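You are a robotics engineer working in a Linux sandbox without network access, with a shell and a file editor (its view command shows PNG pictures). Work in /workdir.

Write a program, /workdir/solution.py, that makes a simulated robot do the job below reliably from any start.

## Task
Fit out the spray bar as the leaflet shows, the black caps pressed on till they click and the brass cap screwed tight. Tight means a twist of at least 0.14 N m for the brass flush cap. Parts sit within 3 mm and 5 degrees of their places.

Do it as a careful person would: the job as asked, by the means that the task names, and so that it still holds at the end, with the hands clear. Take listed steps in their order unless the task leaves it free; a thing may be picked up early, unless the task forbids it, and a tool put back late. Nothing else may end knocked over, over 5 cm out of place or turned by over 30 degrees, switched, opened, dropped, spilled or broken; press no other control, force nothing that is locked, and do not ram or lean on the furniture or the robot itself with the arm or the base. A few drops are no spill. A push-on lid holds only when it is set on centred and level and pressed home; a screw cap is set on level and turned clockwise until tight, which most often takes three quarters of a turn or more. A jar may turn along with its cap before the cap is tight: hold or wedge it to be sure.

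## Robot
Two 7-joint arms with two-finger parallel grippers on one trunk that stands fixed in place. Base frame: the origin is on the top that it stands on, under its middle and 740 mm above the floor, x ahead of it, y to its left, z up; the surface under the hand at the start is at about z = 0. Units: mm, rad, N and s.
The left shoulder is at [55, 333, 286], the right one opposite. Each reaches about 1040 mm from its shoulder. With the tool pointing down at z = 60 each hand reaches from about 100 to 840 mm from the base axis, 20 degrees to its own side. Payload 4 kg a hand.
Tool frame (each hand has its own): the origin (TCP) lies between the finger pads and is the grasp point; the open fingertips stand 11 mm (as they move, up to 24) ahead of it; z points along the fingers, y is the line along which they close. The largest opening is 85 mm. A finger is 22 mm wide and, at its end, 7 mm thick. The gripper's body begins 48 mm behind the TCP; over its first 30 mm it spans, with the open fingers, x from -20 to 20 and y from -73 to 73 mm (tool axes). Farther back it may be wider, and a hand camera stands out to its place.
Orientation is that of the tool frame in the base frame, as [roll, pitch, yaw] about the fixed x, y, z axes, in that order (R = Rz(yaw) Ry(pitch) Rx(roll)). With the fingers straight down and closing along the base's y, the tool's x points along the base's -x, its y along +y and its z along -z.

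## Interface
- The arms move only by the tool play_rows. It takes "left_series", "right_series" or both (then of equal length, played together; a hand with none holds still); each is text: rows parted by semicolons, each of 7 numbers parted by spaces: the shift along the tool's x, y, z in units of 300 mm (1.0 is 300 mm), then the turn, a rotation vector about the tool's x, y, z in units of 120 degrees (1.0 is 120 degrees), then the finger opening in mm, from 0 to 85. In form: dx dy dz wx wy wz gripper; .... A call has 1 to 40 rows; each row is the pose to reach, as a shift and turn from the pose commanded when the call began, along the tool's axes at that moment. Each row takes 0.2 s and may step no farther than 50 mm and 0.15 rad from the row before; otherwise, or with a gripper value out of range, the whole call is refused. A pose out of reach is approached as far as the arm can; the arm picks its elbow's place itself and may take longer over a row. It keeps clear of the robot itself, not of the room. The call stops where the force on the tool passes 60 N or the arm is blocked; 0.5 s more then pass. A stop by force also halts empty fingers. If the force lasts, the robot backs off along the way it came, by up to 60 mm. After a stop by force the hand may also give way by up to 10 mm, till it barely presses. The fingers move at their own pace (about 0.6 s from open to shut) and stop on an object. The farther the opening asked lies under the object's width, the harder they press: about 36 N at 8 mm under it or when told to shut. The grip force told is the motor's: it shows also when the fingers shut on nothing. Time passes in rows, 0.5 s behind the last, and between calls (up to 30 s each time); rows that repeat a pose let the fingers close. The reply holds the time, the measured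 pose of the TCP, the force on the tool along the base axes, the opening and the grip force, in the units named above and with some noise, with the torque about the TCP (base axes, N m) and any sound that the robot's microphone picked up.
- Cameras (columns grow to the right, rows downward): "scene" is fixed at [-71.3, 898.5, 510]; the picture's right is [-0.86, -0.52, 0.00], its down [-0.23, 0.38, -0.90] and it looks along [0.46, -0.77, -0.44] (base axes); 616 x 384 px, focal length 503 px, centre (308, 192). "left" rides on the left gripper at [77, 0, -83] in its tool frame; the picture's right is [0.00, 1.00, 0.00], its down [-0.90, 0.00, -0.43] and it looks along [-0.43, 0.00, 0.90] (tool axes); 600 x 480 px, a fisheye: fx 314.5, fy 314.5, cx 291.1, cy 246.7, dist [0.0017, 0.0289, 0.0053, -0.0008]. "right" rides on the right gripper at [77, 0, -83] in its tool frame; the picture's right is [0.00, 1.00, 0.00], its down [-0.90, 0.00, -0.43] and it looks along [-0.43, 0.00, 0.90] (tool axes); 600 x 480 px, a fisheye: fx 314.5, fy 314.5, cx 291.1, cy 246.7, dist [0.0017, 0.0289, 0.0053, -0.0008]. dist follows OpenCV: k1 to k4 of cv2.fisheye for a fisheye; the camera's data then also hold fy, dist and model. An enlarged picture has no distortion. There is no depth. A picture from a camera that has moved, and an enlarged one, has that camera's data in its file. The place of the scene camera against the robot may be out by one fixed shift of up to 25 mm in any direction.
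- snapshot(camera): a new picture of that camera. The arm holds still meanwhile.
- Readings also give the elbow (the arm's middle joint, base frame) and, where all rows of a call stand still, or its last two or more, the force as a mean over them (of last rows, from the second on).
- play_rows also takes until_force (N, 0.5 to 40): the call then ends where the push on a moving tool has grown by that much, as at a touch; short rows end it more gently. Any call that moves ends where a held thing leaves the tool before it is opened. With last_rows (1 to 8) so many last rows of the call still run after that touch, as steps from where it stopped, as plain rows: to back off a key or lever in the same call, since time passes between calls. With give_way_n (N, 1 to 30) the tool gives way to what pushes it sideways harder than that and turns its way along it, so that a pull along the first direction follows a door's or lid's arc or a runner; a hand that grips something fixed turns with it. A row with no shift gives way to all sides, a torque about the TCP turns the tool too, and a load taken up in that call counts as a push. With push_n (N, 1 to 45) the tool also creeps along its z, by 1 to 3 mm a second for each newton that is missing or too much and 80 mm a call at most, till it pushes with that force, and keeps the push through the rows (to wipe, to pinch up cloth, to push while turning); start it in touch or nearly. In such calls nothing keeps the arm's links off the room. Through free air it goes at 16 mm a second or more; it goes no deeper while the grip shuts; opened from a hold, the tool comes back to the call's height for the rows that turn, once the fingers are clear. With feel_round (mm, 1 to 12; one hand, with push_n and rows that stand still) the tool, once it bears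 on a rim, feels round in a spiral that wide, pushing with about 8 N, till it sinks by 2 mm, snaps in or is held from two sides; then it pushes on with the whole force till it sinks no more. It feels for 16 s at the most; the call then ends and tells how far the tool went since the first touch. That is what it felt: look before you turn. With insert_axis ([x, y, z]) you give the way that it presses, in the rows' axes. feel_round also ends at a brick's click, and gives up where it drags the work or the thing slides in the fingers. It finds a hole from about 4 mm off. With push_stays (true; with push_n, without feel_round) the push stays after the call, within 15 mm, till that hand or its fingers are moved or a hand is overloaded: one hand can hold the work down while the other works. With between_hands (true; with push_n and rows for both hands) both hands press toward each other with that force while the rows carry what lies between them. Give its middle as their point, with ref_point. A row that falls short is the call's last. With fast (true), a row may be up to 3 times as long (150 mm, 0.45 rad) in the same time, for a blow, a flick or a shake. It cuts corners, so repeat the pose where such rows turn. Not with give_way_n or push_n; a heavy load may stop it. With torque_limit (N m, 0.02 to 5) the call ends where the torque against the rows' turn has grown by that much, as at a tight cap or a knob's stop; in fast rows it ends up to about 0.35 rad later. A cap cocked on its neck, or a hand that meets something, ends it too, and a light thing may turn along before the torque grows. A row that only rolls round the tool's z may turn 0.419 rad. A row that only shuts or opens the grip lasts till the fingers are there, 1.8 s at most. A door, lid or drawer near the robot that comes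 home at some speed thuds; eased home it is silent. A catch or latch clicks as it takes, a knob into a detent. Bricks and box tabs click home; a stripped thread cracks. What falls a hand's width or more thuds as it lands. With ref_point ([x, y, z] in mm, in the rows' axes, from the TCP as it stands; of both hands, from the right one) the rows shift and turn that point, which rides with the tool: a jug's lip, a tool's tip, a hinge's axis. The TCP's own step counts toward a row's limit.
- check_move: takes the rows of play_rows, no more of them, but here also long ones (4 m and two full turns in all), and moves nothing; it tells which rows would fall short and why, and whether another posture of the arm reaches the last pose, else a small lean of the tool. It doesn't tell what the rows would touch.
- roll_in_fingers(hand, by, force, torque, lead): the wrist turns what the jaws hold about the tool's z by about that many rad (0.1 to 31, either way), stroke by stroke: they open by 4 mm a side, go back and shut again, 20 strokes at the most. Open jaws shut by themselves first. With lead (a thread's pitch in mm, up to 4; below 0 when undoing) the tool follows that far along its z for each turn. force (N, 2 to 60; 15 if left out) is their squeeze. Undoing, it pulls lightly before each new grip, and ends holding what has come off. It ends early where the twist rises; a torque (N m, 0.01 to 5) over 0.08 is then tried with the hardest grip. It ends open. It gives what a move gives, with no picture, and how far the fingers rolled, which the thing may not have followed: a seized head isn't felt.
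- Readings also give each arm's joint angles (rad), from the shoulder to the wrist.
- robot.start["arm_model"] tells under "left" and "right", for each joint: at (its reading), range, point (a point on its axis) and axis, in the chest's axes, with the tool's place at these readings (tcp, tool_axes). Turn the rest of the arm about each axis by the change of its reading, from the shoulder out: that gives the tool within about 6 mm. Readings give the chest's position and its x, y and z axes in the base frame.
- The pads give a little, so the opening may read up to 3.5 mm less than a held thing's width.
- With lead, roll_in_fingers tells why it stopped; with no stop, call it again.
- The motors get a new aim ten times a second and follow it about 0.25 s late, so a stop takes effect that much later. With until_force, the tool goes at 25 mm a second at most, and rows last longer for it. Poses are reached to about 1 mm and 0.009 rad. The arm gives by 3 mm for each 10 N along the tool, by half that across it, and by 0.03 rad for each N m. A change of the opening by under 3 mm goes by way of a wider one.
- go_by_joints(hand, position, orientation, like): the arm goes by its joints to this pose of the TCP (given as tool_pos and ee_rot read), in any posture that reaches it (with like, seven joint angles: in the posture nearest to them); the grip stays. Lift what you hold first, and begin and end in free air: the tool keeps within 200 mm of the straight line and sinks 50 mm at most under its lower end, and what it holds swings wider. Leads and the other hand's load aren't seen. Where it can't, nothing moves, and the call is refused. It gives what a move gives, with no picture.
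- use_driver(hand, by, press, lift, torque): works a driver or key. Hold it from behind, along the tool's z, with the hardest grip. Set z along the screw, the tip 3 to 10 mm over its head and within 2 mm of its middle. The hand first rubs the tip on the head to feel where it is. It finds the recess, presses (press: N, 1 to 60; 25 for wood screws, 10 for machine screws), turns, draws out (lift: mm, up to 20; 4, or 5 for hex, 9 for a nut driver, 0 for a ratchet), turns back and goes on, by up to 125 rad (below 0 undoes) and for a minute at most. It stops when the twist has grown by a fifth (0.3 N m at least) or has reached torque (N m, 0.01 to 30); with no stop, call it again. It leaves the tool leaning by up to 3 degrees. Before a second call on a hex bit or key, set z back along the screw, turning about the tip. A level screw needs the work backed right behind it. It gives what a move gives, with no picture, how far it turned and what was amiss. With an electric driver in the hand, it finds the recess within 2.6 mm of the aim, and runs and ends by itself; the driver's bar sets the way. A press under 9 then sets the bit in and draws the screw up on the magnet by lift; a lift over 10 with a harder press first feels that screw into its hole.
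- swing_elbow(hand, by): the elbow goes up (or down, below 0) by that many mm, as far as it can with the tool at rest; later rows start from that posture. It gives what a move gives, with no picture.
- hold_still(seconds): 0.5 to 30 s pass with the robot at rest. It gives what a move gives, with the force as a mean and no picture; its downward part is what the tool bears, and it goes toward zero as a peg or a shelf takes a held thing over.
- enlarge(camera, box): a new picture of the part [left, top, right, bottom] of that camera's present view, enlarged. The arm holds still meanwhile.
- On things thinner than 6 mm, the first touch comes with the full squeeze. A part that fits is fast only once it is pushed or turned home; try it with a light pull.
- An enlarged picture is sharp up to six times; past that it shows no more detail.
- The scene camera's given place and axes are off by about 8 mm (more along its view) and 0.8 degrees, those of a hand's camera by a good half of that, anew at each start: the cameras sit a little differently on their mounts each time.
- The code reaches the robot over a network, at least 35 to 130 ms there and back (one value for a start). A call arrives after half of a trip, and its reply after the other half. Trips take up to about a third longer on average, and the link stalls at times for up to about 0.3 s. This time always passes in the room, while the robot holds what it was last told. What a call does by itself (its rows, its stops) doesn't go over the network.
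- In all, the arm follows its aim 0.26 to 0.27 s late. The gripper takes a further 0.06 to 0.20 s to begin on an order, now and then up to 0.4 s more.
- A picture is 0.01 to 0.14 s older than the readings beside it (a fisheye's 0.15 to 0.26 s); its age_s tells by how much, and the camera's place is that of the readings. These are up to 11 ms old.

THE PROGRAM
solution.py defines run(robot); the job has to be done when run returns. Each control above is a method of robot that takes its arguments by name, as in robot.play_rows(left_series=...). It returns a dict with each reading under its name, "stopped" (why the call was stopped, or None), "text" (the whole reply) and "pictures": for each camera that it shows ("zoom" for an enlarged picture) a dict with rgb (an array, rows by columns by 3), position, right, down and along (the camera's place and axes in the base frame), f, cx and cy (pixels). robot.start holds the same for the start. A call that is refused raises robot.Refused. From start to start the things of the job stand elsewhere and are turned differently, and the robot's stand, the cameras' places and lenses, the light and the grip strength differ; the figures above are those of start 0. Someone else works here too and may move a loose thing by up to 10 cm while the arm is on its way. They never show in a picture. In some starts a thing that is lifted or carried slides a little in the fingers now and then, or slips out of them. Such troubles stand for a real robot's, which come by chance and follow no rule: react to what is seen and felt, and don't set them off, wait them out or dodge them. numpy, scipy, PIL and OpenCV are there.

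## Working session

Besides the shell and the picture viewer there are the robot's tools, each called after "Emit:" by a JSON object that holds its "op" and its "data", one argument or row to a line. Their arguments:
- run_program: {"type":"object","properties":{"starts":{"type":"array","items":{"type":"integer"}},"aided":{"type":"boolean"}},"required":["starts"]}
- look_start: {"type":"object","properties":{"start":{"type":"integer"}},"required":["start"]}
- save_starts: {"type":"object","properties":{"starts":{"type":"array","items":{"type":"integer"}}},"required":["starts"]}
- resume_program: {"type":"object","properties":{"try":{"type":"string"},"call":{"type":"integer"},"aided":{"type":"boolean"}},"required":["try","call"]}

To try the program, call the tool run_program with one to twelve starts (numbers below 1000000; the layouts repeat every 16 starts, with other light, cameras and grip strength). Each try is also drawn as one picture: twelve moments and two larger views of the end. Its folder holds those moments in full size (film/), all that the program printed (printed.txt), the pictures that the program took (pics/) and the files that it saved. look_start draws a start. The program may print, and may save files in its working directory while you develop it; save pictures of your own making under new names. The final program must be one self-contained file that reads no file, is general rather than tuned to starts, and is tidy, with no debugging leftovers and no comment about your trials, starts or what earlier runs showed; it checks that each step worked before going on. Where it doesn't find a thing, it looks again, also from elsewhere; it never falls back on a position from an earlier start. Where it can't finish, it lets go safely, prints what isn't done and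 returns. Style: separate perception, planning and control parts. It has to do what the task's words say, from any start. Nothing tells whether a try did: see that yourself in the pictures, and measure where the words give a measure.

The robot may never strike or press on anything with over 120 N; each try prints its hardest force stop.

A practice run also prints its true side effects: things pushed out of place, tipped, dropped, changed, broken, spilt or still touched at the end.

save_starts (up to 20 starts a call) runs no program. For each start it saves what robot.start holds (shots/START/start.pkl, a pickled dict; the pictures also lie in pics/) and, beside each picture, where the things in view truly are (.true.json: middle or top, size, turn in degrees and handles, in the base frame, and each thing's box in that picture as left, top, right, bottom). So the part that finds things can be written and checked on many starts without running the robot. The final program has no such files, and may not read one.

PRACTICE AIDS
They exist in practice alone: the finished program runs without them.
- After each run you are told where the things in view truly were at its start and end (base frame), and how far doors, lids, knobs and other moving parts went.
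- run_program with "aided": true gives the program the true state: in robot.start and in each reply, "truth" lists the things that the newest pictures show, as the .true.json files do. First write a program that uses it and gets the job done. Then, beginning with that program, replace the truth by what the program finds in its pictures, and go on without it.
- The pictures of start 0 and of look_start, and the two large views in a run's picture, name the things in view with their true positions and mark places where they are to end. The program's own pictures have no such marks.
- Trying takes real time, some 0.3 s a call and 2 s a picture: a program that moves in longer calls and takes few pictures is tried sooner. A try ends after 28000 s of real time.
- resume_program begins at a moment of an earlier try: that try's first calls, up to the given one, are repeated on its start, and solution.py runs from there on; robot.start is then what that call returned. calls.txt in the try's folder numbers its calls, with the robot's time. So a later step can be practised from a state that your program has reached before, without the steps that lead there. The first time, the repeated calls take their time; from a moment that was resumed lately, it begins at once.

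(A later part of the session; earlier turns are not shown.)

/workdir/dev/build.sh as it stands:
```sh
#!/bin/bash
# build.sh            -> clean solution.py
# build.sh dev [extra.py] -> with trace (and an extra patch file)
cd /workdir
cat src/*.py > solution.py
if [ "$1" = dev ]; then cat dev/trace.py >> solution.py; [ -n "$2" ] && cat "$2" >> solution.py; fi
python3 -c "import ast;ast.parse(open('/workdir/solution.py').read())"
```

Emit:
{"op": "run_program", "data": {
  "starts": [300,301,302,303,304,305,306,307,308,309,310,311]
}}

```text
start 300: the program ran to its end; ended at 609 s after 470 calls; force stops 0; side effects: none; picture: runs/025_start300/film.png
truly, at the start (base frame, mm): nozzle strainer middle [84.0, -67.0, 15.0], turned -97.0 degrees; red nozzle tip middle [519.0, -354.0, 13.0], turned -165.0 degrees; nozzle strainer middle [197.0, -145.0, 15.0], turned 49.0 degrees; blue nozzle tip middle [274.0, -388.0, 13.0], turned -146.0 degrees; nozzle strainer middle [270.0, -241.0, 15.0], turned 112.0 degrees; yellow nozzle tip middle [422.0, -149.0, 13.0], turned -118.0 degrees; nozzle strainer middle [358.0, -216.0, 15.0], turned -77.0 degrees; blue nozzle tip middle [595.0, -523.0, 13.0], turned -59.0 degrees; nozzle strainer middle [190.0, -36.0, 15.0], turned 109.0 degrees; red nozzle tip middle [718.0, -248.0, 13.0], turned -121.0 degrees; quick cap middle [329.0, -7.0, 13.0], turned -114.0 degrees; quick cap middle [452.0, -208.0, 13.0], turned -151.0 degrees; quick cap middle [401.0, -493.0, 13.0], turned -55.0 degrees; quick cap middle [293.0, -323.0, 13.0], turned 3.0 degrees; brass flush cap middle [301.0, -424.0, 11.0], turned -70.0 degrees; leaflet middle [524.0, 5.0, 133.0], turned -44.0 degrees
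truly, at the end (base frame, mm): nozzle strainer middle [259.0, -167.0, 59.0], turned -63.0 degrees; red nozzle tip middle [356.0, -264.0, 79.0], turned -164.0 degrees; nozzle strainer middle [356.0, -264.0, 59.0], turned -26.0 degrees; blue nozzle tip middle [323.0, -231.0, 79.0], turned -171.0 degrees; nozzle strainer middle [291.0, -200.0, 59.0], turned -163.0 degrees; yellow nozzle tip middle [291.0, -199.0, 79.0], turned -73.0 degrees; nozzle strainer middle [324.0, -232.0, 59.0], turned -167.0 degrees; blue nozzle tip middle [259.0, -167.0, 79.0], turned -59.0 degrees; nozzle strainer middle [226.0, -134.0, 59.0], turned 129.0 degrees; red nozzle tip middle [226.0, -134.0, 79.0], turned 179.0 degrees; quick cap middle [226.0, -134.0, 67.0], turned -69.0 degrees; quick cap middle [259.0, -167.0, 67.0], turned 11.0 degrees; quick cap middle [324.0, -232.0, 67.0], turned -149.0 degrees; quick cap middle [291.0, -199.0, 67.0], turned -57.0 degrees; quick cap middle [356.0, -264.0, 67.0], turned -42.0 degrees; brass flush cap middle [389.0, -297.0, 65.0], turned -29.0 degrees
The spray bar is fitted out; the brass cap took a twist of 0.21 N m.
sim 609 s, real 1164 s, cpu 80 s, calls 470

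start 301: the program ran to its end; ended at 558 s after 470 calls; force stops 0; side effects: none; picture: runs/025_start301/film.png
truly, at the start (base frame, mm): nozzle strainer middle [179.0, 142.0, 15.0], turned -168.0 degrees; red nozzle tip middle [185.0, -87.0, 13.0], turned 160.0 degrees; nozzle strainer middle [371.0, 428.0, 15.0], turned -175.0 degrees; blue nozzle tip middle [349.0, -265.0, 13.0], turned -91.0 degrees; nozzle strainer middle [560.0, 177.0, 15.0], turned -76.0 degrees; yellow nozzle tip middle [415.0, -139.0, 13.0], turned -104.0 degrees; nozzle strainer middle [235.0, 30.0, 15.0], turned 180.0 degrees; blue nozzle tip middle [311.0, -425.0, 13.0], turned 26.0 degrees; nozzle strainer middle [346.0, 370.0, 15.0], turned 105.0 degrees; red nozzle tip middle [254.0, -214.0, 13.0], turned -131.0 degrees; quick cap middle [211.0, 382.0, 13.0], turned -76.0 degrees; quick cap middle [477.0, 56.0, 13.0], turned 22.0 degrees; quick cap middle [368.0, 203.0, 13.0], turned 71.0 degrees; quick cap middle [341.0, 135.0, 13.0], turned -110.0 degrees; quick cap middle [215.0, -16.0, 13.0], turned 12.0 degrees; brass flush cap middle [438.0, -50.0, 11.0], turned -48.0 degrees
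truly, at the end (base frame, mm): red nozzle tip middle [315.0, -89.0, 79.0], turned 160.0 degrees; blue nozzle tip middle [315.0, -44.0, 79.0], turned -91.0 degrees; yellow nozzle tip middle [315.0, 3.0, 79.0], turned -103.0 degrees; blue nozzle tip middle [315.0, 48.0, 79.0], turned 25.0 degrees; red nozzle tip middle [315.0, 95.0, 79.0], turned -91.0 degrees; quick cap middle [315.0, -89.0, 67.0], turned -12.0 degrees; quick cap middle [315.0, 49.0, 67.0], turned -22.0 degrees; quick cap middle [315.0, -43.0, 67.0], turned 116.0 degrees; quick cap middle [315.0, 95.0, 67.0], turned -34.0 degrees; quick cap middle [315.0, 3.0, 67.0], turned 13.0 degrees; brass flush cap middle [315.0, -135.0, 65.0], turned -35.0 degrees; nozzle holder middle [435.0, -320.0, 8.0], turned -90.0 degrees; strainer holder middle [435.0, 280.0, 12.0], turned -90.0 degrees
The spray bar is fitted out; the brass cap took a twist of 0.21 N m.
sim 558 s, real 1057 s, cpu 72 s, calls 470

start 302: the program ran to its end; ended at 642 s after 482 calls; force stops 0; side effects: none; picture: runs/025_start302/film.png
truly, at the start (base frame, mm): nozzle strainer middle [243.0, 223.0, 15.0], turned -94.0 degrees; red nozzle tip middle [217.0, -278.0, 13.0], turned 171.0 degrees; nozzle strainer middle [248.0, 105.0, 15.0], turned -43.0 degrees; blue nozzle tip middle [140.0, -305.0, 13.0], turned -153.0 degrees; nozzle strainer middle [133.0, 133.0, 15.0], turned 173.0 degrees; yellow nozzle tip middle [127.0, -450.0, 13.0], turned 34.0 degrees; nozzle strainer middle [267.0, 262.0, 15.0], turned -4.0 degrees; blue nozzle tip middle [188.0, -410.0, 13.0], turned 156.0 degrees; nozzle strainer middle [288.0, -58.0, 15.0], turned 29.0 degrees; red nozzle tip middle [257.0, -249.0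, 13.0], turned 174.0 degrees; quick cap middle [151.0, -52.0, 13.0], turned -5.0 degrees; quick cap middle [508.0, 352.0, 13.0], turned 175.0 degrees; quick cap middle [348.0, 27.0, 13.0], turned -128.0 degrees; quick cap middle [130.0, -170.0, 13.0], turned -48.0 degrees; quick cap middle [480.0, -297.0, 13.0], turned 61.0 degrees; brass flush cap middle [201.0, -232.0, 11.0], turned -88.0 degrees
truly, at the end (base frame, mm): red nozzle tip middle [215.0, 96.0, 79.0], turned 111.0 degrees; blue nozzle tip middle [215.0, -43.0, 79.0], turned -89.0 degrees; yellow nozzle tip middle [215.0, 3.0, 79.0], turned 144.0 degrees; blue nozzle tip middle [215.0, 49.0, 79.0], turned 117.0 degrees; red nozzle tip middle [215.0, -89.0, 79.0], turned -131.0 degrees; quick cap middle [215.0, -43.0, 67.0], turned 102.0 degrees; quick cap middle [215.0, 95.0, 67.0], turned -165.0 degrees; quick cap middle [215.0, 49.0, 67.0], turned -128.0 degrees; quick cap middle [215.0, -89.0, 67.0], turned -46.0 degrees; quick cap middle [215.0, 3.0, 67.0], turned 26.0 degrees; brass flush cap middle [215.0, -135.0, 65.0], turned -34.0 degrees; nozzle holder middle [335.0, -320.0, 8.0], turned -90.0 degrees; strainer holder middle [335.0, 280.0, 12.0], turned -90.0 degrees
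Trying again: the strainer is not under the hand
The spray bar is fitted out; the brass cap took a twist of 0.21 N m.
sim 642 s, real 1122 s, cpu 78 s, calls 482

start 303: the program ran to its end; ended at 606 s after 470 calls; force stops 0; side effects: none; picture: runs/025_start303/film.png
truly, at the start (base frame, mm): nozzle strainer middle [274.0, 388.0, 15.0], turned -88.0 degrees; red nozzle tip middle [284.0, -173.0, 13.0], turned -62.0 degrees; nozzle strainer middle [289.0, 334.0, 15.0], turned -84.0 degrees; blue nozzle tip middle [371.0, 191.0, 13.0], turned -155.0 degrees; nozzle strainer middle [200.0, 276.0, 15.0], turned -127.0 degrees; yellow nozzle tip middle [301.0, -98.0, 13.0], turned 47.0 degrees; nozzle strainer middle [383.0, 307.0, 15.0], turned 178.0 degrees; blue nozzle tip middle [257.0, 171.0, 13.0], turned -40.0 degrees; nozzle strainer middle [431.0, 196.0, 15.0], turned 38.0 degrees; red nozzle tip middle [367.0, -81.0, 13.0], turned 157.0 degrees; quick cap middle [538.0, 567.0, 13.0], turned 101.0 degrees; quick cap middle [414.0, 141.0, 13.0], turned -102.0 degrees; quick cap middle [460.0, 291.0, 13.0], turned 153.0 degrees; quick cap middle [240.0, 79.0, 13.0], turned -126.0 degrees; quick cap middle [226.0, -73.0, 13.0], turned -3.0 degrees; brass flush cap middle [566.0, -141.0, 11.0], turned -52.0 degrees
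truly, at the end (base frame, mm): red nozzle tip middle [315.0, 295.0, 79.0], turned -59.0 degrees; blue nozzle tip middle [315.0, 157.0, 79.0], turned -80.0 degrees; yellow nozzle tip middle [315.0, 203.0, 79.0], turned 59.0 degrees; blue nozzle tip middle [315.0, 250.0, 79.0], turned 33.0 degrees; red nozzle tip middle [315.0, 111.0, 79.0], turned 157.0 degrees; quick cap middle [315.0, 295.0, 67.0], turned 101.0 degrees; quick cap middle [315.0, 203.0, 67.0], turned -104.0 degrees; quick cap middle [315.0, 249.0, 67.0], turned 153.0 degrees; quick cap middle [315.0, 111.0, 67.0], turned -67.0 degrees; quick cap middle [315.0, 157.0, 67.0], turned -3.0 degrees; brass flush cap middle [315.0, 65.0, 65.0], turned -90.0 degrees; strainer holder middle [435.0, 480.0, 12.0], turned -90.0 degrees
The spray bar is fitted out; the brass cap took a twist of 0.21 N m.
sim 606 s, real 1114 s, cpu 76 s, calls 470

start 304: the program ran to its end; ended at 616 s after 472 calls; force stops 0; side effects: none; picture: runs/025_start304/film.png
truly, at the start (base frame, mm): nozzle strainer middle [532.0, 480.0, 15.0], turned -9.0 degrees; red nozzle tip middle [490.0, -219.0, 13.0], turned 134.0 degrees; nozzle strainer middle [389.0, 186.0, 15.0], turned 126.0 degrees; blue nozzle tip middle [222.0, -199.0, 13.0], turned -164.0 degrees; nozzle strainer middle [472.0, 270.0, 15.0], turned 165.0 degrees; yellow nozzle tip middle [181.0, 162.0, 13.0], turned 44.0 degrees; nozzle strainer middle [524.0, 427.0, 15.0], turned -73.0 degrees; blue nozzle tip middle [493.0, -62.0, 13.0], turned -25.0 degrees; nozzle strainer middle [192.0, 446.0, 15.0], turned -54.0 degrees; red nozzle tip middle [399.0, 14.0, 13.0], turned 171.0 degrees; quick cap middle [455.0, 141.0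, 13.0], turned -102.0 degrees; quick cap middle [366.0, 130.0, 13.0], turned -6.0 degrees; quick cap middle [263.0, 141.0, 13.0], turned -171.0 degrees; quick cap middle [435.0, 78.0, 13.0], turned -97.0 degrees; quick cap middle [232.0, 55.0, 13.0], turned -85.0 degrees; brass flush cap middle [252.0, -157.0, 11.0], turned 177.0 degrees
truly, at the end (base frame, mm): red nozzle tip middle [314.0, 245.0, 79.0], turned -104.0 degrees; blue nozzle tip middle [314.0, 200.0, 79.0], turned 65.0 degrees; nozzle strainer middle [314.0, 245.0, 59.0], turned 166.0 degrees; yellow nozzle tip middle [315.0, 153.0, 79.0], turned 15.0 degrees; blue nozzle tip middle [315.0, 107.0, 79.0], turned 35.0 degrees; red nozzle tip middle [315.0, 61.0, 79.0], turned 175.0 degrees; quick cap middle [315.0, 245.0, 67.0], turned -103.0 degrees; quick cap middle [315.0, 107.0, 67.0], turned 84.0 degrees; quick cap middle [315.0, 199.0, 67.0], turned -80.0 degrees; quick cap middle [315.0, 153.0, 67.0], turned -98.0 degrees; quick cap middle [315.0, 61.0, 67.0], turned -130.0 degrees; brass flush cap middle [315.0, 15.0, 65.0], turned -176.0 degrees; strainer holder middle [435.0, 430.0, 12.0], turned -90.0 degrees
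The spray bar is fitted out; the brass cap took a twist of 0.21 N m.
sim 616 s, real 1144 s, cpu 74 s, calls 472

start 305: the program ran to its end; ended at 686 s after 523 calls; force stops 0; side effects: none; picture: runs/025_start305/film.png
truly, at the start (base frame, mm): nozzle strainer middle [134.0, 269.0, 15.0], turned -98.0 degrees; red nozzle tip middle [313.0, -265.0, 13.0], turned 115.0 degrees; nozzle strainer middle [176.0, 272.0, 15.0], turned 36.0 degrees; blue nozzle tip middle [435.0, -68.0, 13.0], turned -116.0 degrees; nozzle strainer middle [345.0, 346.0, 15.0], turned -131.0 degrees; yellow nozzle tip middle [196.0, 96.0, 13.0], turned -77.0 degrees; nozzle strainer middle [368.0, 236.0, 9.0], turned 96.0 degrees; blue nozzle tip middle [323.0, -97.0, 13.0], turned -17.0 degrees; nozzle strainer middle [364.0, 115.0, 15.0], turned 177.0 degrees; red nozzle tip middle [351.0, -40.0, 13.0], turned -9.0 degrees; quick cap middle [574.0, 509.0, 13.0], turned -170.0 degrees; quick cap middle [126.0, 29.0, 13.0], turned -105.0 degrees; quick cap middle [304.0, 511.0, 13.0], turned -24.0 degrees; quick cap middle [371.0, 44.0, 13.0], turned 105.0 degrees; quick cap middle [522.0, -290.0, 13.0], turned 126.0 degrees; brass flush cap middle [121.0, -223.0, 11.0], turned -2.0 degrees
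truly, at the end (base frame, mm): red nozzle tip middle [265.0, 194.0, 79.0], turned -47.0 degrees; blue nozzle tip middle [264.0, 149.0, 79.0], turned -99.0 degrees; yellow nozzle tip middle [265.0, 103.0, 79.0], turned -41.0 degrees; blue nozzle tip middle [265.0, 58.0, 79.0], turned -16.0 degrees; red nozzle tip middle [265.0, 12.0, 79.0], turned -11.0 degrees; quick cap middle [265.0, 103.0, 67.0], turned -169.0 degrees; quick cap middle [265.0, 11.0, 67.0], turned 165.0 degrees; quick cap middle [265.0, 149.0, 67.0], turned -23.0 degrees; quick cap middle [265.0, 57.0, 67.0], turned 105.0 degrees; quick cap middle [265.0, 195.0, 67.0], turned 127.0 degrees; brass flush cap middle [265.0, -35.0, 65.0], turned 28.0 degrees; strainer holder middle [405.0, 312.0, 12.0], turned -87.0 degrees; nozzle holder middle [385.0, -220.0, 8.0], turned -90.0 degrees
Trying again: the red tip slipped out of the fingers
The spray bar is fitted out; the brass cap took a twist of 0.21 N m.
sim 686 s, real 1238 s, cpu 86 s, calls 523

start 306: the program ran to its end; ended at 651 s after 511 calls; force stops 0; side effects: none; picture: runs/025_start306/film.png
truly, at the start (base frame, mm): nozzle strainer middle [628.0, 319.0, 15.0], turned -137.0 degrees; red nozzle tip middle [531.0, -347.0, 13.0], turned 3.0 degrees; nozzle strainer middle [425.0, -53.0, 15.0], turned 102.0 degrees; blue nozzle tip middle [274.0, -433.0, 13.0], turned 65.0 degrees; nozzle strainer middle [101.0, 220.0, 15.0], turned -108.0 degrees; yellow nozzle tip middle [136.0, -151.0, 13.0], turned 157.0 degrees; nozzle strainer middle [265.0, 213.0, 15.0], turned 123.0 degrees; blue nozzle tip middle [407.0, -134.0, 13.0], turned -137.0 degrees; nozzle strainer middle [282.0, 30.0, 15.0],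 turned 55.0 degrees; red nozzle tip middle [541.0, -244.0, 13.0], turned 146.0 degrees; quick cap middle [122.0, 111.0, 13.0], turned -24.0 degrees; quick cap middle [326.0, 444.0, 13.0], turned -170.0 degrees; quick cap middle [180.0, 262.0, 13.0], turned -165.0 degrees; quick cap middle [224.0, -57.0, 13.0], turned 38.0 degrees; quick cap middle [321.0, -206.0, 13.0], turned 109.0 degrees; brass flush cap middle [299.0, -344.0, 11.0], turned -140.0 degrees
truly, at the end (base frame, mm): red nozzle tip middle [315.0, 96.0, 79.0], turned 3.0 degrees; blue nozzle tip middle [315.0, 50.0, 79.0], turned 48.0 degrees; yellow nozzle tip middle [316.0, 3.0, 79.0], turned 162.0 degrees; blue nozzle tip middle [315.0, -42.0, 79.0], turned -137.0 degrees; red nozzle tip middle [315.0, -88.0, 79.0], turned 147.0 degrees; quick cap middle [315.0, 49.0, 67.0], turned -64.0 degrees; quick cap middle [315.0, 95.0, 67.0], turned -170.0 degrees; quick cap middle [315.0, 3.0, 67.0], turned 175.0 degrees; quick cap middle [315.0, -43.0, 67.0], turned 4.0 degrees; quick cap middle [315.0, -89.0, 67.0], turned 108.0 degrees; brass flush cap middle [315.0, -135.0, 65.0], turned -91.0 degrees; nozzle holder middle [435.0, -320.0, 8.0], turned -90.0 degrees; strainer holder middle [435.0, 280.0, 12.0], turned -90.0 degrees
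Trying again: what looked like a black cap is none
The spray bar is fitted out; the brass cap took a twist of 0.21 N m.
sim 651 s, real 1219 s, cpu 78 s, calls 511

start 307: the program ran to its end; ended at 649 s after 514 calls; force stops 0; side effects: none; picture: runs/025_start307/film.png
truly, at the start (base frame, mm): nozzle strainer middle [558.0, 437.0, 15.0], turned 157.0 degrees; red nozzle tip middle [324.0, -166.0, 13.0], turned -112.0 degrees; nozzle strainer middle [330.0, 447.0, 15.0], turned -102.0 degrees; blue nozzle tip middle [246.0, -41.0, 13.0], turned -119.0 degrees; nozzle strainer middle [383.0, 213.0, 15.0], turned 155.0 degrees; yellow nozzle tip middle [343.0, -10.0, 13.0], turned -152.0 degrees; nozzle strainer middle [453.0, 199.0, 15.0], turned 28.0 degrees; blue nozzle tip middle [506.0, -90.0, 13.0], turned -92.0 degrees; nozzle strainer middle [413.0, 284.0, 15.0], turned 147.0 degrees; red nozzle tip middle [289.0, -58.0, 13.0], turned -7.0 degrees; quick cap middle [418.0, 104.0, 13.0], turned 112.0 degrees; quick cap middle [192.0, 336.0, 13.0], turned 36.0 degrees; quick cap middle [280.0, 375.0, 13.0], turned 17.0 degrees; quick cap middle [266.0, 199.0, 13.0], turned 119.0 degrees; quick cap middle [118.0, -73.0, 13.0], turned -57.0 degrees; brass flush cap middle [332.0, -300.0, 11.0], turned -162.0 degrees
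truly, at the end (base frame, mm): red nozzle tip middle [315.0, 295.0, 79.0], turned -112.0 degrees; blue nozzle tip middle [315.0, 157.0, 79.0], turned -55.0 degrees; yellow nozzle tip middle [315.0, 202.0, 79.0], turned -151.0 degrees; blue nozzle tip middle [314.0, 249.0, 79.0], turned -87.0 degrees; nozzle strainer middle [315.0, 249.0, 59.0], turned 147.0 degrees; red nozzle tip middle [315.0, 111.0, 79.0], turned 13.0 degrees; quick cap middle [315.0, 111.0, 67.0], turned 111.0 degrees; quick cap middle [315.0, 249.0, 67.0], turned 106.0 degrees; quick cap middle [315.0, 295.0, 67.0], turned -44.0 degrees; quick cap middle [315.0, 203.0, 67.0], turned 29.0 degrees; quick cap middle [315.0, 157.0, 67.0], turned -163.0 degrees; brass flush cap middle [315.0, 65.0, 65.0], turned -169.0 degrees; strainer holder middle [435.0, 480.0, 12.0], turned -90.0 degrees
Trying again: the strainer is not under the hand
The spray bar is fitted out; the brass cap took a twist of 0.21 N m.
sim 649 s, real 1196 s, cpu 81 s, calls 514

start 308: the program ran to its end; ended at 619 s after 492 calls; force stops 0; side effects: none; picture: runs/025_start308/film.png
truly, at the start (base frame, mm): nozzle strainer middle [309.0, 405.0, 15.0], turned -131.0 degrees; red nozzle tip middle [263.0, -217.0, 13.0], turned 54.0 degrees; nozzle strainer middle [136.0, 264.0, 15.0], turned 5.0 degrees; blue nozzle tip middle [524.0, -310.0, 13.0], turned 50.0 degrees; nozzle strainer middle [355.0, 7.0, 15.0], turned 78.0 degrees; yellow nozzle tip middle [414.0, 143.0, 13.0], turned -162.0 degrees; nozzle strainer middle [152.0, 180.0, 15.0], turned -15.0 degrees; blue nozzle tip middle [218.0, -240.0, 13.0], turned 32.0 degrees; nozzle strainer middle [312.0, 323.0, 15.0], turned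 104.0 degrees; red nozzle tip middle [427.0, 27.0, 13.0], turned -23.0 degrees; quick cap middle [281.0, 238.0, 13.0], turned -12.0 degrees; quick cap middle [382.0, 549.0, 13.0], turned 154.0 degrees; quick cap middle [364.0, 126.0, 13.0], turned -109.0 degrees; quick cap middle [146.0, 27.0, 13.0], turned 2.0 degrees; quick cap middle [318.0, -361.0, 13.0], turned 86.0 degrees; brass flush cap middle [281.0, -287.0, 11.0], turned -17.0 degrees
truly, at the end (base frame, mm): red nozzle tip middle [265.0, 145.0, 79.0], turned -102.0 degrees; blue nozzle tip middle [265.0, 100.0, 79.0], turned 48.0 degrees; yellow nozzle tip middle [265.0, 54.0, 79.0], turned -150.0 degrees; blue nozzle tip middle [265.0, 7.0, 79.0], turned 121.0 degrees; red nozzle tip middle [265.0, -39.0, 79.0], turned -24.0 degrees; quick cap middle [265.0, 99.0, 67.0], turned 48.0 degrees; quick cap middle [265.0, 53.0, 67.0], turned 154.0 degrees; quick cap middle [265.0, 145.0, 67.0], turned -109.0 degrees; quick cap middle [265.0, 7.0, 67.0], turned 46.0 degrees; quick cap middle [265.0, -39.0, 67.0], turned 131.0 degrees; brass flush cap middle [265.0, -85.0, 65.0], turned 52.0 degrees; strainer holder middle [385.0, 330.0, 12.0], turned -90.0 degrees; nozzle holder middle [385.0, -270.0, 8.0], turned -90.0 degrees
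The spray bar is fitted out; the brass cap took a twist of 0.21 N m.
sim 619 s, real 1179 s, cpu 74 s, calls 492

start 309: the program ran to its end; ended at 601 s after 487 calls; force stops 0; side effects: none; picture: runs/025_start309/film.png
truly, at the start (base frame, mm): nozzle strainer middle [264.0, 434.0, 15.0], turned -156.0 degrees; red nozzle tip middle [402.0, 106.0, 13.0], turned -118.0 degrees; nozzle strainer middle [197.0, 102.0, 15.0], turned 26.0 degrees; blue nozzle tip middle [115.0, -65.0, 13.0], turned -154.0 degrees; nozzle strainer middle [323.0, 390.0, 15.0], turned -68.0 degrees; yellow nozzle tip middle [556.0, -273.0, 13.0], turned 139.0 degrees; nozzle strainer middle [445.0, 537.0, 15.0], turned -21.0 degrees; blue nozzle tip middle [280.0, -343.0, 13.0], turned -160.0 degrees; nozzle strainer middle [527.0, 326.0, 15.0], turned 124.0 degrees; red nozzle tip middle [531.0, -228.0, 13.0], turned 76.0 degrees; quick cap middle [388.0, 53.0, 13.0], turned -46.0 degrees; quick cap middle [219.0, 38.0, 13.0], turned -134.0 degrees; quick cap middle [233.0, 187.0, 13.0], turned -82.0 degrees; quick cap middle [223.0, -302.0, 13.0], turned -155.0 degrees; quick cap middle [405.0, -10.0, 13.0], turned -59.0 degrees; brass flush cap middle [492.0, -446.0, 11.0], turned -6.0 degrees
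truly, at the end (base frame, mm): red nozzle tip middle [315.0, 146.0, 79.0], turned -119.0 degrees; blue nozzle tip middle [315.0, 8.0, 79.0], turned 173.0 degrees; nozzle strainer middle [315.0, 146.0, 59.0], turned -70.0 degrees; yellow nozzle tip middle [315.0, 54.0, 79.0], turned 79.0 degrees; blue nozzle tip middle [315.0, 100.0, 79.0], turned 127.0 degrees; red nozzle tip middle [315.0, -38.0, 79.0], turned 89.0 degrees; quick cap middle [315.0, 53.0, 67.0], turned -107.0 degrees; quick cap middle [315.0, 7.0, 67.0], turned -157.0 degrees; quick cap middle [315.0, 145.0, 67.0], turned -99.0 degrees; quick cap middle [315.0, 99.0, 67.0], turned 121.0 degrees; quick cap middle [315.0, -39.0, 67.0], turned -77.0 degrees; brass flush cap middle [315.0, -85.0, 65.0], turned 0.0 degrees; strainer holder middle [435.0, 330.0, 12.0], turned -90.0 degrees; nozzle holder middle [435.0, -270.0, 8.0], turned -90.0 degrees
The spray bar is fitted out; the brass cap took a twist of 0.21 N m.
sim 601 s, real 1160 s, cpu 74 s, calls 487

start 310: the program ran to its end; ended at 772 s after 572 calls; force stops 0; side effects: none; picture: runs/025_start310/film.png
truly, at the start (base frame, mm): nozzle strainer middle [242.0, 246.0, 15.0], turned -35.0 degrees; red nozzle tip middle [493.0, -119.0, 9.0], turned 129.0 degrees; nozzle strainer middle [354.0, 111.0, 21.0], turned -51.0 degrees; blue nozzle tip middle [301.0, -302.0, 13.0], turned -57.0 degrees; nozzle strainer middle [234.0, 373.0, 15.0], turned 154.0 degrees; yellow nozzle tip middle [340.0, -144.0, 13.0], turned 54.0 degrees; nozzle strainer middle [144.0, 30.0, 15.0], turned -68.0 degrees; blue nozzle tip middle [404.0, -15.0, 13.0], turned -34.0 degrees; nozzle strainer middle [236.0, 101.0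, 15.0], turned -61.0 degrees; red nozzle tip middle [108.0, -97.0, 13.0], turned 54.0 degrees; quick cap middle [500.0, 474.0, 13.0], turned -54.0 degrees; quick cap middle [116.0, 195.0, 13.0], turned 134.0 degrees; quick cap middle [431.0, 138.0, 13.0], turned 76.0 degrees; quick cap middle [264.0, -176.0, 13.0], turned 60.0 degrees; quick cap middle [276.0, 10.0, 13.0], turned 36.0 degrees; brass flush cap middle [421.0, 79.0, 11.0], turned -124.0 degrees
truly, at the end (base frame, mm): red nozzle tip middle [315.0, 145.0, 79.0], turned -72.0 degrees; blue nozzle tip middle [315.0, 99.0, 79.0], turned -96.0 degrees; yellow nozzle tip middle [315.0, 53.0, 79.0], turned -75.0 degrees; blue nozzle tip middle [315.0, 6.0, 79.0], turned -4.0 degrees; red nozzle tip middle [315.0, -39.0, 79.0], turned 63.0 degrees; quick cap middle [315.0, 53.0, 67.0], turned -41.0 degrees; quick cap middle [315.0, 99.0, 67.0], turned 150.0 degrees; quick cap middle [315.0, 145.0, 67.0], turned 76.0 degrees; quick cap middle [315.0, -39.0, 67.0], turned 61.0 degrees; quick cap middle [315.0, 7.0, 67.0], turned -54.0 degrees; brass flush cap middle [315.0, -85.0, 65.0], turned -118.0 degrees; strainer holder middle [435.0, 330.0, 12.0], turned -90.0 degrees; nozzle holder middle [474.0, -242.0, 8.0], turned -71.0 degrees
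Trying again: the strainer slipped out of the fingers
Trying again: the yellow tip slipped out of the fingers
The spray bar is fitted out; the brass cap took a twist of 0.21 N m.
sim 772 s, real 1363 s, cpu 115 s, calls 572

start 311: the program ran to its end; ended at 677 s after 503 calls; force stops 0; side effects: none; picture: runs/025_start311/film.png
truly, at the start (base frame, mm): nozzle strainer middle [451.0, 618.0, 15.0], turned 18.0 degrees; red nozzle tip middle [317.0, -396.0, 13.0], turned -179.0 degrees; nozzle strainer middle [259.0, 421.0, 15.0], turned 150.0 degrees; blue nozzle tip middle [251.0, -309.0, 13.0], turned -111.0 degrees; nozzle strainer middle [188.0, 258.0, 15.0], turned 6.0 degrees; yellow nozzle tip middle [369.0, 90.0, 13.0], turned 158.0 degrees; nozzle strainer middle [95.0, 227.0, 15.0], turned -120.0 degrees; blue nozzle tip middle [131.0, 181.0, 13.0], turned -69.0 degrees; nozzle strainer middle [371.0, 357.0, 9.0], turned 47.0 degrees; red nozzle tip middle [53.0, -79.0, 13.0], turned 9.0 degrees; quick cap middle [362.0, 160.0, 13.0], turned 56.0 degrees; quick cap middle [301.0, 108.0, 13.0], turned 168.0 degrees; quick cap middle [315.0, 325.0, 13.0], turned -111.0 degrees; quick cap middle [192.0, 167.0, 13.0], turned -39.0 degrees; quick cap middle [280.0, -104.0, 13.0], turned -146.0 degrees; brass flush cap middle [570.0, -153.0, 11.0], turned 152.0 degrees
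truly, at the end (base frame, mm): red nozzle tip middle [265.0, 245.0, 79.0], turned -164.0 degrees; blue nozzle tip middle [265.0, 107.0, 79.0], turned 108.0 degrees; nozzle strainer middle [265.0, 245.0, 59.0], turned -49.0 degrees; yellow nozzle tip middle [265.0, 152.0, 79.0], turned 157.0 degrees; blue nozzle tip middle [265.0, 200.0, 79.0], turned -89.0 degrees; red nozzle tip middle [265.0, 61.0, 79.0], turned -21.0 degrees; quick cap middle [265.0, 199.0, 67.0], turned 56.0 degrees; quick cap middle [265.0, 61.0, 67.0], turned -104.0 degrees; quick cap middle [265.0, 245.0, 67.0], turned 102.0 degrees; quick cap middle [265.0, 153.0, 67.0], turned -114.0 degrees; quick cap middle [265.0, 107.0, 67.0], turned -146.0 degrees; brass flush cap middle [265.0, 15.0, 65.0], turned 120.0 degrees; strainer holder middle [411.0, 394.0, 12.0], turned -98.0 degrees
The spray bar is fitted out; the brass cap took a twist of 0.21 N m.
sim 677 s, real 1203 s, cpu 80 s, calls 503
```

```bash
cd /workdir && rm -rf /tmp/src_025 && cp -r src /tmp/src_025 && dev/build.sh && wc -l solution.py && ls runs | tail -3 && sed -n 1,450p src/2_perception.py
```

```text
2501 solution.py
025_start309
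025_start310
025_start311


# ======================================================================================
# Perception: cameras, colours, the bar, the things around it and the parts
# ======================================================================================

def ramp(values, zero, one):
    return np.clip((values - zero) / (one - zero), 0, 1).astype(np.float32)


# How much a pixel looks like a thing, from log red/green (a), log green/blue (b) and log
# brightness (l), each taken against the table's.
LOOKS = {
    "strainer": lambda a, b, l: ramp(a, -0.2, -0.5) * ramp(b, -0.3, -0.1),
    "red tip": lambda a, b, l: ramp(a, 0.25, 0.7),
    "blue tip": lambda a, b, l: ramp(0.55 * a + 0.84 * b, -0.45, -0.75),
    "yellow tip": lambda a, b, l: ramp(b, 0.25, 0.7) * ramp(a, -0.3, -0.1),
    "brass cap": lambda a, b, l: ramp(b, 0.15, 0.45) * ramp(a, -0.3, -0.1),
    "black cap": lambda a, b, l: ramp(np.hypot(a, b), 0.75, 0.55)
    * np.maximum(ramp(l, -0.15, -0.45) * ramp(b, -0.04, -0.16), 0.5 * ramp(l, -0.55, -0.95)),
    "white": lambda a, b, l: ramp(b, -0.08, -0.18) * ramp(l, -0.6, -0.3) * ramp(a, -0.4, -0.25),
    "table": lambda a, b, l: ramp(np.hypot(a, b), 0.14, 0.08) * ramp(l, -1.0, -0.7),
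}
YELLOW_BEYOND_BRASS = 0.83


def log_colours(rgb):
    r, g, b = cv2.split(np.log(cv2.GaussianBlur(rgb.astype(np.float32), (0, 0), 0.8) + 4))
    return np.dstack([r - g, g - b, g])


def sample(image, pixels, outside=0.0):
    """The image's values at pixels of shape (..., 2)."""
    flat = np.asarray(pixels, np.float32).reshape(-1, 2)
    grid = np.vstack([flat, np.zeros((-len(flat) % 512 or 512, 2), np.float32)]).reshape(-1, 512, 2)
    values = cv2.remap(image, grid, None, cv2.INTER_LINEAR, borderValue=(outside,) * 4)
    return values.reshape(-1, *image.shape[2:])[:len(flat)].reshape(*np.shape(pixels)[:-1], *image.shape[2:])


class Camera:
    """What is learnt about a hand camera: how it sits on its mount and how it sees the table."""

    def __init__(self, picture):
        self.lens = {key: picture[key] for key in ("f", "fy", "cx", "cy", "dist", "model") if key in picture}
        self.size = np.array(picture["rgb"].shape[1::-1])
        self.mount = np.zeros(6)
        self.table_tints = []

    def learn_table(self, rgb):
        """Takes the warmest of the common colours in a wide picture from above for the table's."""
        colours = log_colours(rgb)[:len(rgb) // 2:4, ::4].reshape(-1, 3)
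        tints = colours[colours[:, 2] > np.percentile(colours[:, 2], 15), :2]
        trials = tints[::len(tints) // 150]
        shares = (np.linalg.norm(tints - trials[:, None], axis=2) < 0.04).mean(1)
        tint = trials[np.argmax(trials.sum(1) + 10 * np.minimum(shares, 0.12))]
        for _ in range(4):
            tint = np.median(tints[np.linalg.norm(tints - tint, axis=1) < 0.07], axis=0)
        self.table_tints.append(tint)

    def sight(self, position, rotation):
        """The geometry of the wide picture that it would take from this pose of the tool."""
        right, down, along = (rotation @ CAMERA_AXES).T
        return Sight(dict(self.lens, position=position + rotation @ CAMERA_PLACE,
                          right=right, down=down, along=along), self.mount)


class Sight:
    """The geometry of one picture, corrected for how the camera sits on its mount."""

    def __init__(self, picture, mount):
        u, _, vt = np.linalg.svd(np.column_stack([picture[k] for k in ("right", "down", "along")]))
        self.given_axes, self.given_place = u @ vt, np.array(picture["position"], float)
        self.focal = np.array([picture["f"], picture.get("fy", picture["f"])])
        self.centre = np.array([picture["cx"], picture["cy"]]) - 0.5
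        self.dist = np.array(picture["dist"]) if picture.get("model") == "fisheye" else None
        self.tool_rotation = self.given_axes @ CAMERA_AXES.T
        self.tool_position = self.given_place - self.tool_rotation @ CAMERA_PLACE
        self.remount(mount)

    def remount(self, mount):
        self.place = self.given_place + self.given_axes @ mount[:3]
        self.axes = self.given_axes @ turn(mount[3:])

    def _bend(self, angle):
        return 1 + sum(k * angle ** (2 * i + 2) for i, k in enumerate(self.dist))

    def project(self, points):
        q = (points - self.place) @ self.axes
        if self.dist is None:
            return self.centre + self.focal * q[..., :2] / np.maximum(q[..., 2:], 1.0)
        r = np.linalg.norm(q[..., :2], axis=-1, keepdims=True) + 1e-9
        angle = np.minimum(np.arctan2(r, q[..., 2:]), 1.6)
        return self.centre + self.focal * q[..., :2] * angle * self._bend(angle) / r

    def rays(self, pixels):
        q = (pixels - self.centre) / self.focal
        if self.dist is None:
            return unit(np.concatenate([q, np.ones_like(q[..., :1])], -1)) @ self.axes.T
        angle = bent = np.linalg.norm(q, axis=-1, keepdims=True) + 1e-12
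        for _ in range(10):
            angle = bent / self._bend(angle)
        return np.concatenate([q * np.sin(angle) / bent, np.cos(angle)], -1) @ self.axes.T

    def on_plane(self, pixels, z):
        rays = self.rays(pixels)
        return self.place + rays * (z - self.place[2]) / np.minimum(rays[..., 2:], -1e-3)

    def scale(self, point):
        """Pixels per mm at the point."""
        return self.focal[0] / np.linalg.norm(point - self.place)

    def in_tool(self, points):
        return (points - self.tool_position) @ self.tool_rotation


class View(Sight):
    """A picture from a hand camera, with its hand's opening and the other hand's blocks."""

    def __init__(self, picture, camera, opening, other_hand=()):
        super().__init__(picture, camera.mount)
        self.rgb, self.camera, self.opening, self.other_hand = picture["rgb"], camera, opening, list(other_hand)
        self.size = np.array(self.rgb.shape[1::-1])
        self.tone = np.log(cv2.GaussianBlur(self.rgb.astype(np.float32), (0, 0), 0.7) + 14)
        colours = log_colours(self.rgb)
        tint = np.median(camera.table_tints, axis=0)
        on_table = np.linalg.norm(colours[..., :2] - tint, axis=2) < 0.1
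        brightness = np.percentile(colours[on_table, 2] if on_table.mean() > 0.1 else colours[..., 2], 70)
        self.colours = colours - np.r_[tint, brightness].astype(np.float32)
        self._looks = {}

    @cached_property
    def fingers(self):
        return self.hand_cover().astype(np.float32)

    @cached_property
    def slope(self):
        grey = self.tone[..., :2].mean(2)
        return np.dstack([cv2.Sobel(grey, -1, 1, 0), cv2.Sobel(grey, -1, 0, 1)])

    def edge_scores(self, pixels, across, shifts):
        """How well points with these normals lie on edges, for each shift in the picture."""
        return np.sqrt(np.abs((sample(self.slope, pixels + shifts[:, None]) * across).sum(2))).mean(1)

    def looks(self, kind):
        if kind not in self._looks:
            self._looks[kind] = LOOKS[kind](*cv2.split(self.colours))
        return self._looks[kind]

    def within(self, pixels, margin=0):
        return np.all((pixels >= margin) & (pixels <= self.size - 1 - margin), axis=-1)

    def cover(self, bodies, grow=0):
        """The pixels that convex bodies, given by their corners, take up."""
        mask = np.zeros(self.rgb.shape[:2], np.uint8)
        for body in bodies:
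            if self.dist is None:
                parts = [body]
            else:
                # Straight edges bend in a fisheye, so the body is drawn as many small cells.
                parts = [body] if np.ptp(body, axis=0).max() < 70 else split_body(body)
            for points in parts:
                if ((points - self.place) @ self.axes[:, 2]).max() > 0:
                    pixels = np.clip(self.project(points), -3000, 3000)
                    cv2.fillConvexPoly(mask, cv2.convexHull(pixels.round().astype(np.int32)), 1)
        return cv2.dilate(mask, disc(grow)) > 0

    def hand_cover(self, grow=0):
        blocks = finger_blocks(self.opening) + [PALM]
        return self.cover([b @ self.tool_rotation.T + self.tool_position for b in blocks], grow)

    def open_pixels(self, bodies=(), grow=3):
        """The pixels that show neither the hands, nor the lens's dark corners, nor these bodies."""
        rows, columns = np.indices(self.rgb.shape[:2])
        lit = np.hypot(columns - self.centre[0], rows - self.centre[1]) < 1.1 * self.focal[0]
        return lit & ~self.hand_cover(12) & ~self.cover(self.other_hand + list(bodies), grow)


def disc(radius):
    size = 2 * int(round(radius)) + 1
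    return cv2.getStructuringElement(cv2.MORPH_ELLIPSE, (size, size))


def split_body(vertices, pieces=6):
    """Small triangles that make up the surface of a convex body."""
    steps = [(i, j) for i in range(pieces) for j in range(pieces - i)]
    cells = np.array([[(i, j), (i + 1, j), (i, j + 1)] for i, j in steps]
                     + [[(i + 1, j + 1), (i + 1, j), (i, j + 1)] for i, j in steps if i + j < pieces - 1]) / pieces
    return [a + cell @ [b - a, c - a] for a, b, c in vertices[ConvexHull(vertices).simplices] for cell in cells]


# ---- The bar, the racks and the leaflet, found in plan views ----

class Plan:
    """A grid over the table on to which pictures are laid."""

    CELL = 4.0
    XS, YS = np.arange(-160, 900, CELL), np.arange(-800, 800, CELL)

    @classmethod
    def lay(cls, view, image, z):
        x, y = np.meshgrid(cls.XS, cls.YS, indexing="ij")
        return sample(image.astype(np.float32), view.project(np.dstack([x, y, np.full(x.shape, z)])))

    @classmethod
    def standing_out(cls, views, z, look=None):
        """-1 where any view shows the table in a cell; else up to +1 where one shows the look, or anything."""
        thing, table = 0, 0
        for view in views:
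            seen = view.open_pixels()
            thing = np.maximum(thing, cls.lay(view, seen * (view.looks(look) if look else 1), z))
            table = np.maximum(table, cls.lay(view, seen * view.looks("table"), z))
        return thing * (1 - table) - table

    @classmethod
    def read(cls, plan, points):
        return sample(plan, (points[..., 1::-1] - [cls.YS[0], cls.XS[0]]) / cls.CELL)

    @classmethod
    def best_match(cls, plan, patches, bearings):
        """The pose (x, y, bearing) at which a pattern fits the plan best, and its score up to 1.

        The pattern is made of rectangles (x0, x1, y0, y1, weight) in the thing's own axes.
        """
        points, weights = [], []
        for x0, x1, y0, y1, weight in patches:
            grid = corners(*(np.linspace(a, b, int(abs(b - a) / 3) + 2) for a, b in ((x0, x1), (y0, y1))), (0,))
            points.append(grid)
            weights.append(np.full(len(grid), weight / len(grid)))
        points, weights = np.vstack(points), np.concatenate(weights)
        weights /= np.abs(weights).sum()
        half = int(np.linalg.norm(points, axis=1).max() / cls.CELL) + 1
        best, start = -np.inf, None
        for bearing in bearings:
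            kernel = np.zeros((2 * half + 1, 2 * half + 1), np.float32)
            cells = np.round(points @ about_z(bearing).T / cls.CELL).astype(int) + half
            np.add.at(kernel, (cells[:, 0], cells[:, 1]), weights)
            _, score, _, (j, i) = cv2.minMaxLoc(cv2.filter2D(plan, -1, kernel, borderType=cv2.BORDER_CONSTANT))
            if score > best:
                best, start = score, np.array([cls.XS[i], cls.YS[j], bearing])

        def score_at(pose):
            return cls.read(plan, points @ about_z(pose[2]).T + pose * [1, 1, 0]) @ weights

        for step in (2.0, 1.0, 1.0, 0.5):
            start = max((start + d * step * [1, 1, 0.008] for d in corners(*[(-1, 0, 1)] * 3)), key=score_at)
        return start, score_at(start)


HALF_TURN = np.radians(np.arange(0, 180, 3))


def find_bar(views):
    """The bar from its row of six brass ports, or None. Its two ends are not told apart yet."""
    patches = []
    for x in (np.arange(6) - 2.5) * Bar.PITCH:
        patches += [(x - 9, x + 9, -9, 9, 1.0), (x - 9, x + 9, 22, 26, -0.25), (x - 9, x + 9, -26, -22, -0.25)]
    patches += [(x - 4, x + 4, -9, 9, -0.5) for x in (np.arange(5) - 2) * Bar.PITCH]
    found = []
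    for view in views:
        brass = cv2.morphologyEx(view.looks("brass cap"), cv2.MORPH_CLOSE, disc(5))
        plan = Plan.lay(view, (2 * brass - 1) * view.open_pixels(), 56)
        found.append(Plan.best_match(plan, patches, HALF_TURN))
    (x, y, bearing), score = max(found, key=lambda f: f[1])
    if score < 0.6:
        return None

    # The brass inlet can pass for a port, so the feet decide where the row begins.
    plan = Plan.standing_out(views, 4)
    toes = corners(np.r_[-90:-69:4, 70:91:4], np.r_[-36:-25:5, 26:37:5], (0,))
    bars = [Bar(*(level(bearing)[:2] * shift * Bar.PITCH + [x, y]), bearing) for shift in (0, -1, 1)]
    return max(bars, key=lambda bar: Plan.read(plan, bar.place(toes)).mean())


def find_leaflet(views):
    """The pose of the leaflet's front edge, or None."""
    half = LEAFLET_WIDTH / 2
    patches = [(-half + 2, half - 2, 2, 14, 1.5), (-half + 20, half - 20, 14, 110, 1.0), (-half, half, -14, -2, -1.5)]
    for side in (-1, 1):
        patches += [(side * (half + x0), side * (half + x1), y0, y1, weight) for x0, x1, y0, y1, weight in
                    ((-14, -2, 2, 20, 0.6), (2, 14, 0, 20, -0.6), (40, 80, 5, 40, -0.4))]
    pose, score = Plan.best_match(Plan.standing_out(views, 2), patches, np.radians(np.arange(-180, 1, 2)))
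    return pose if score > 0.58 else None


def find_far_edge(views, leaflet):
    """The pose of the table's edge behind the leaflet; that of the leaflet's back if it is not seen."""
    plan = Plan.standing_out(views, 0)
    strip = corners(np.r_[-900:-220:6, 226:901:6], (3, 7, 12), (0,))

    def contrast(pose):
        beyond, before = (Plan.read(plan, strip * [1, side, 0] @ about_z(pose[2]).T + pose * [1, 1, 0]) for side in (1, -1))
        return np.mean(np.clip(beyond, 0, 1) * np.clip(-before, 0, 1) - np.clip(-beyond, 0, 1))

    def behind(depth, skew):
        return leaflet + depth * level(leaflet[2] + np.pi / 2) + [0, 0, skew]

    best = max((behind(depth, skew) for depth in range(180, 330, 3) for skew in np.arange(-0.2, 0.2, 0.008)), key=contrast)
    return best if contrast(best) > 0.04 else behind(LEAFLET_DEPTH, 0)


def find_table(views, far_edge):
    """The table top as a solid: the rectangle of its colour that lies before the far edge."""
    plan = Plan.standing_out(views, 0)
    along, depth = np.arange(-1400, 1401, Plan.CELL), np.arange(0, -1000, -Plan.CELL)
    place = lambda points: points @ about_z(far_edge[2]).T + far_edge * [1, 1, 0]
    cells = Plan.read(plan, place(corners(along, depth, (0,)))).reshape(len(along), len(depth))

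    def first_gap(lines):
        """How many of the lines pass before one that shows hardly any table."""
        table, other = (lines < -0.5).sum(1), (lines > 0.5).sum(1)
        return np.argmax(np.r_[(other > 15) & (table < 0.1 * other), True][30:]) + 29

    middle = len(along) // 2
    ends = along[middle - first_gap(cells[middle::-1, :150])], along[middle + first_gap(cells[middle:, :150])]
    near = depth[first_gap(cells[(along > ends[0]) & (along < ends[1])].T)]
    return Solid(place(corners(ends, (near, 0), (-100, 200))))


def find_racks(views, others):
    """The poses of the white racks, apart from the other solids."""
    x, y, height = RACK_LENGTH / 2, RACK_WIDTH / 2, np.mean(RACK_HEIGHTS)
    patches = [(-x + 2, x - 2, -y + 2, y - 2, 2.0), (-x, x, y + 2, y + 10, -1.0), (-x, x, -y - 10, -y - 2, -1.0),
               (x + 2, x + 10, -y, y, -0.3), (-x - 10, -x - 2, -y, y, -0.3)]
    plan = Plan.standing_out(views, height, "white")
    cells = corners(Plan.XS, Plan.YS, (height - 1,))
    racks, taken = [], list(others)
    for _ in range(3):
        for solid in taken:
            plan[solid.distance(cells).reshape(plan.shape) < 3] = 0
        pose, score = Plan.best_match(plan, patches, HALF_TURN)
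        if score < 0.55:
            break
        racks.append(pose)
        taken = [rack_solid(*pose)]
    return racks


def has_moved(view, surface, hidden_by):
    """Whether the table shows at points that lay on a white thing."""
    pixels = view.project(surface)
    seen = sample(view.open_pixels(hidden_by).astype(np.float32), pixels) > 0.99
    seen &= unit(surface - view.place)[:, 2] < -0.55
    return seen.sum() >= 8 and sample(view.looks("table"), pixels[seen]).mean() > 0.3


# ---- Calibrating a hand camera on the bar's ports ----

def port_scores(view, centre, shifts):
    """How well the rims of a port at the centre, shifted in the picture, lie on edges."""
    total = 0
    for rim in Bar.PORT_RIMS:
        pixels = view.project(lathe([rim], 48) + centre)
        across = unit((np.roll(pixels, 1, 0) - np.roll(pixels, -1, 0))[:, ::-1] * [1, -1])
        total = total + view.edge_scores(pixels, across, shifts)
    return total


def shift_grid(reach, step):
    steps = np.arange(-reach, reach + 1e-6, step)
    return corners(steps, steps, (0,))[:, :2]


def ports_in_view(view, bar, ports):
    outlines = {k: view.project(lathe([(11, 0)], 12) + bar.port(k)) for k in ports}
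    return [k for k, pixels in outlines.items()
            if view.within(pixels, 4).all() and sample(view.fingers, pixels).max() == 0]


def measure_ports(view, bar, ports, reach):
    """{port: (pixel of its middle, strength of its rims)} for the ports in view."""
    ports = ports_in_view(view, bar, ports)
    if not ports:
        return {}
    scale = view.scale(bar.port(ports[len(ports) // 2]))
    shifts = shift_grid(reach * scale, 0.4 * scale)
    scores = {k: port_scores(view, bar.port(k), shifts) for k in ports}
    side = int(round(np.sqrt(len(shifts))))
    together = sum(cv2.dilate(s.reshape(side, side), disc(reach)).ravel() for s in scores.values())
    near = np.linalg.norm(shifts - shifts[together.argmax()], axis=1) < max(0.7 * reach, 2.5) * scale
    found = {}
    for k in ports:
        fine = shifts[near][scores[k][near].argmax()] + shift_grid(0.4 * scale, 0.05 * scale)
        strengths = port_scores(view, bar.port(k), fine)
        found[k] = (view.project(bar.port(k)) + fine[strengths.argmax()], strengths.max())
    return found


def port_likeness(view, bar, port):
    """How dark a port's bore is and how plain its rims are; the flush port has neither."""
    middle = sample(view.tone[..., 1], view.project(lathe([(1, -3), (3, -3)], 12) + bar.port(port)))
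    ring = sample(view.tone[..., 1], view.project(lathe([(8.7, 0)], 24) + bar.port(port)))
    scale = view.scale(bar.port(port))
    return np.median(ring) - np.median(middle) + port_scores(view, bar.port(port), shift_grid(scale, scale / 4)).max()


def orient_bar(views, bar):
    """The bar with its inlet and its flush port told apart in calibrated views, or None if they don't show it."""
    first, last = ([port_likeness(view, bar, port) for view in views if ports_in_view(view, bar, [port])] for port in (0, 5))
    if not first or not last or abs(np.mean(first) - np.mean(last)) < 0.7:
        return None
    return Bar(*bar.origin[:2], bar.bearing + np.pi * (np.mean(last) > np.mean(first)))


def calibrate(views, bar, ports):
    """The camera's mount, the bar as this arm finds it, and the usual misfit in mm."""
    spread = np.array([4, 4, 10, 0.01, 0.01, 0.01])
    guess = np.r_[np.zeros(6), bar.origin[:2], bar.bearing]

    def misfits(x, marks):
        for view in views:
            view.remount(x[:6])
        centres = [Bar(*x[6:]).port(k) for k in range(6)]
        errors = [(v.project(centres[k]) - pixel) / v.scale(centres[k]) for v, k, pixel in marks]
        return np.r_[np.ravel(errors), 0.2 * x[:6] / spread]

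    misfit = np.inf
    for reach, tolerance in ((16, 1.5), (8, 0.8), (4, 0.4), (1.6, 0.25)):
        misfits(guess, [])
        marks = [(view, k, pixel) for view in views
                 for k, (pixel, _) in measure_ports(view, Bar(*guess[6:]), ports, reach).items()]
        if len({id(mark[0]) for mark in marks}) < 3:
            return np.zeros(6), bar, np.inf
        fit = least_squares(misfits, guess, args=(marks,), loss="soft_l1", f_scale=tolerance, x_scale="jac")
        guess, misfit = fit.x, np.percentile(np.abs(fit.fun[:-6]), 80)
    return guess[:6], Bar(*guess[6:]), misfit


# ---- Spotting parts in wide pictures ----

def blobs(mask):
    count, labels, stats, centres = cv2.connectedComponentsWithStats(mask.astype(np.uint8))
    return [(labels == i, centres[i], stats[i, cv2.CC_STAT_AREA]) for i in range(1, count)
            if stats[i, cv2.CC_STAT_AREA] >= 12]


def spot_parts(view, usable):
    """Parts among the pixels usable for their kind, each taken to stand upright on the table."""
    found = []

    def note(kind, pixel, height):
        spot = view.on_plane(pixel, height)
        if unit(spot - view.place)[2] < -0.45:
            found.append(Part(kind, spot * [1, 1, 0]))

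    for kind in ("strainer", "red tip", "blue tip", "brass cap"):
        whole = cv2.morphologyEx(view.looks(kind), cv2.MORPH_CLOSE, disc(1)) > 0.5
        for blob, pixel, area in blobs(whole & usable[kind]):
            area = area / view.scale(view.on_plane(pixel, 15)) ** 2
            if not 90 < area < 1400:
                continue
```

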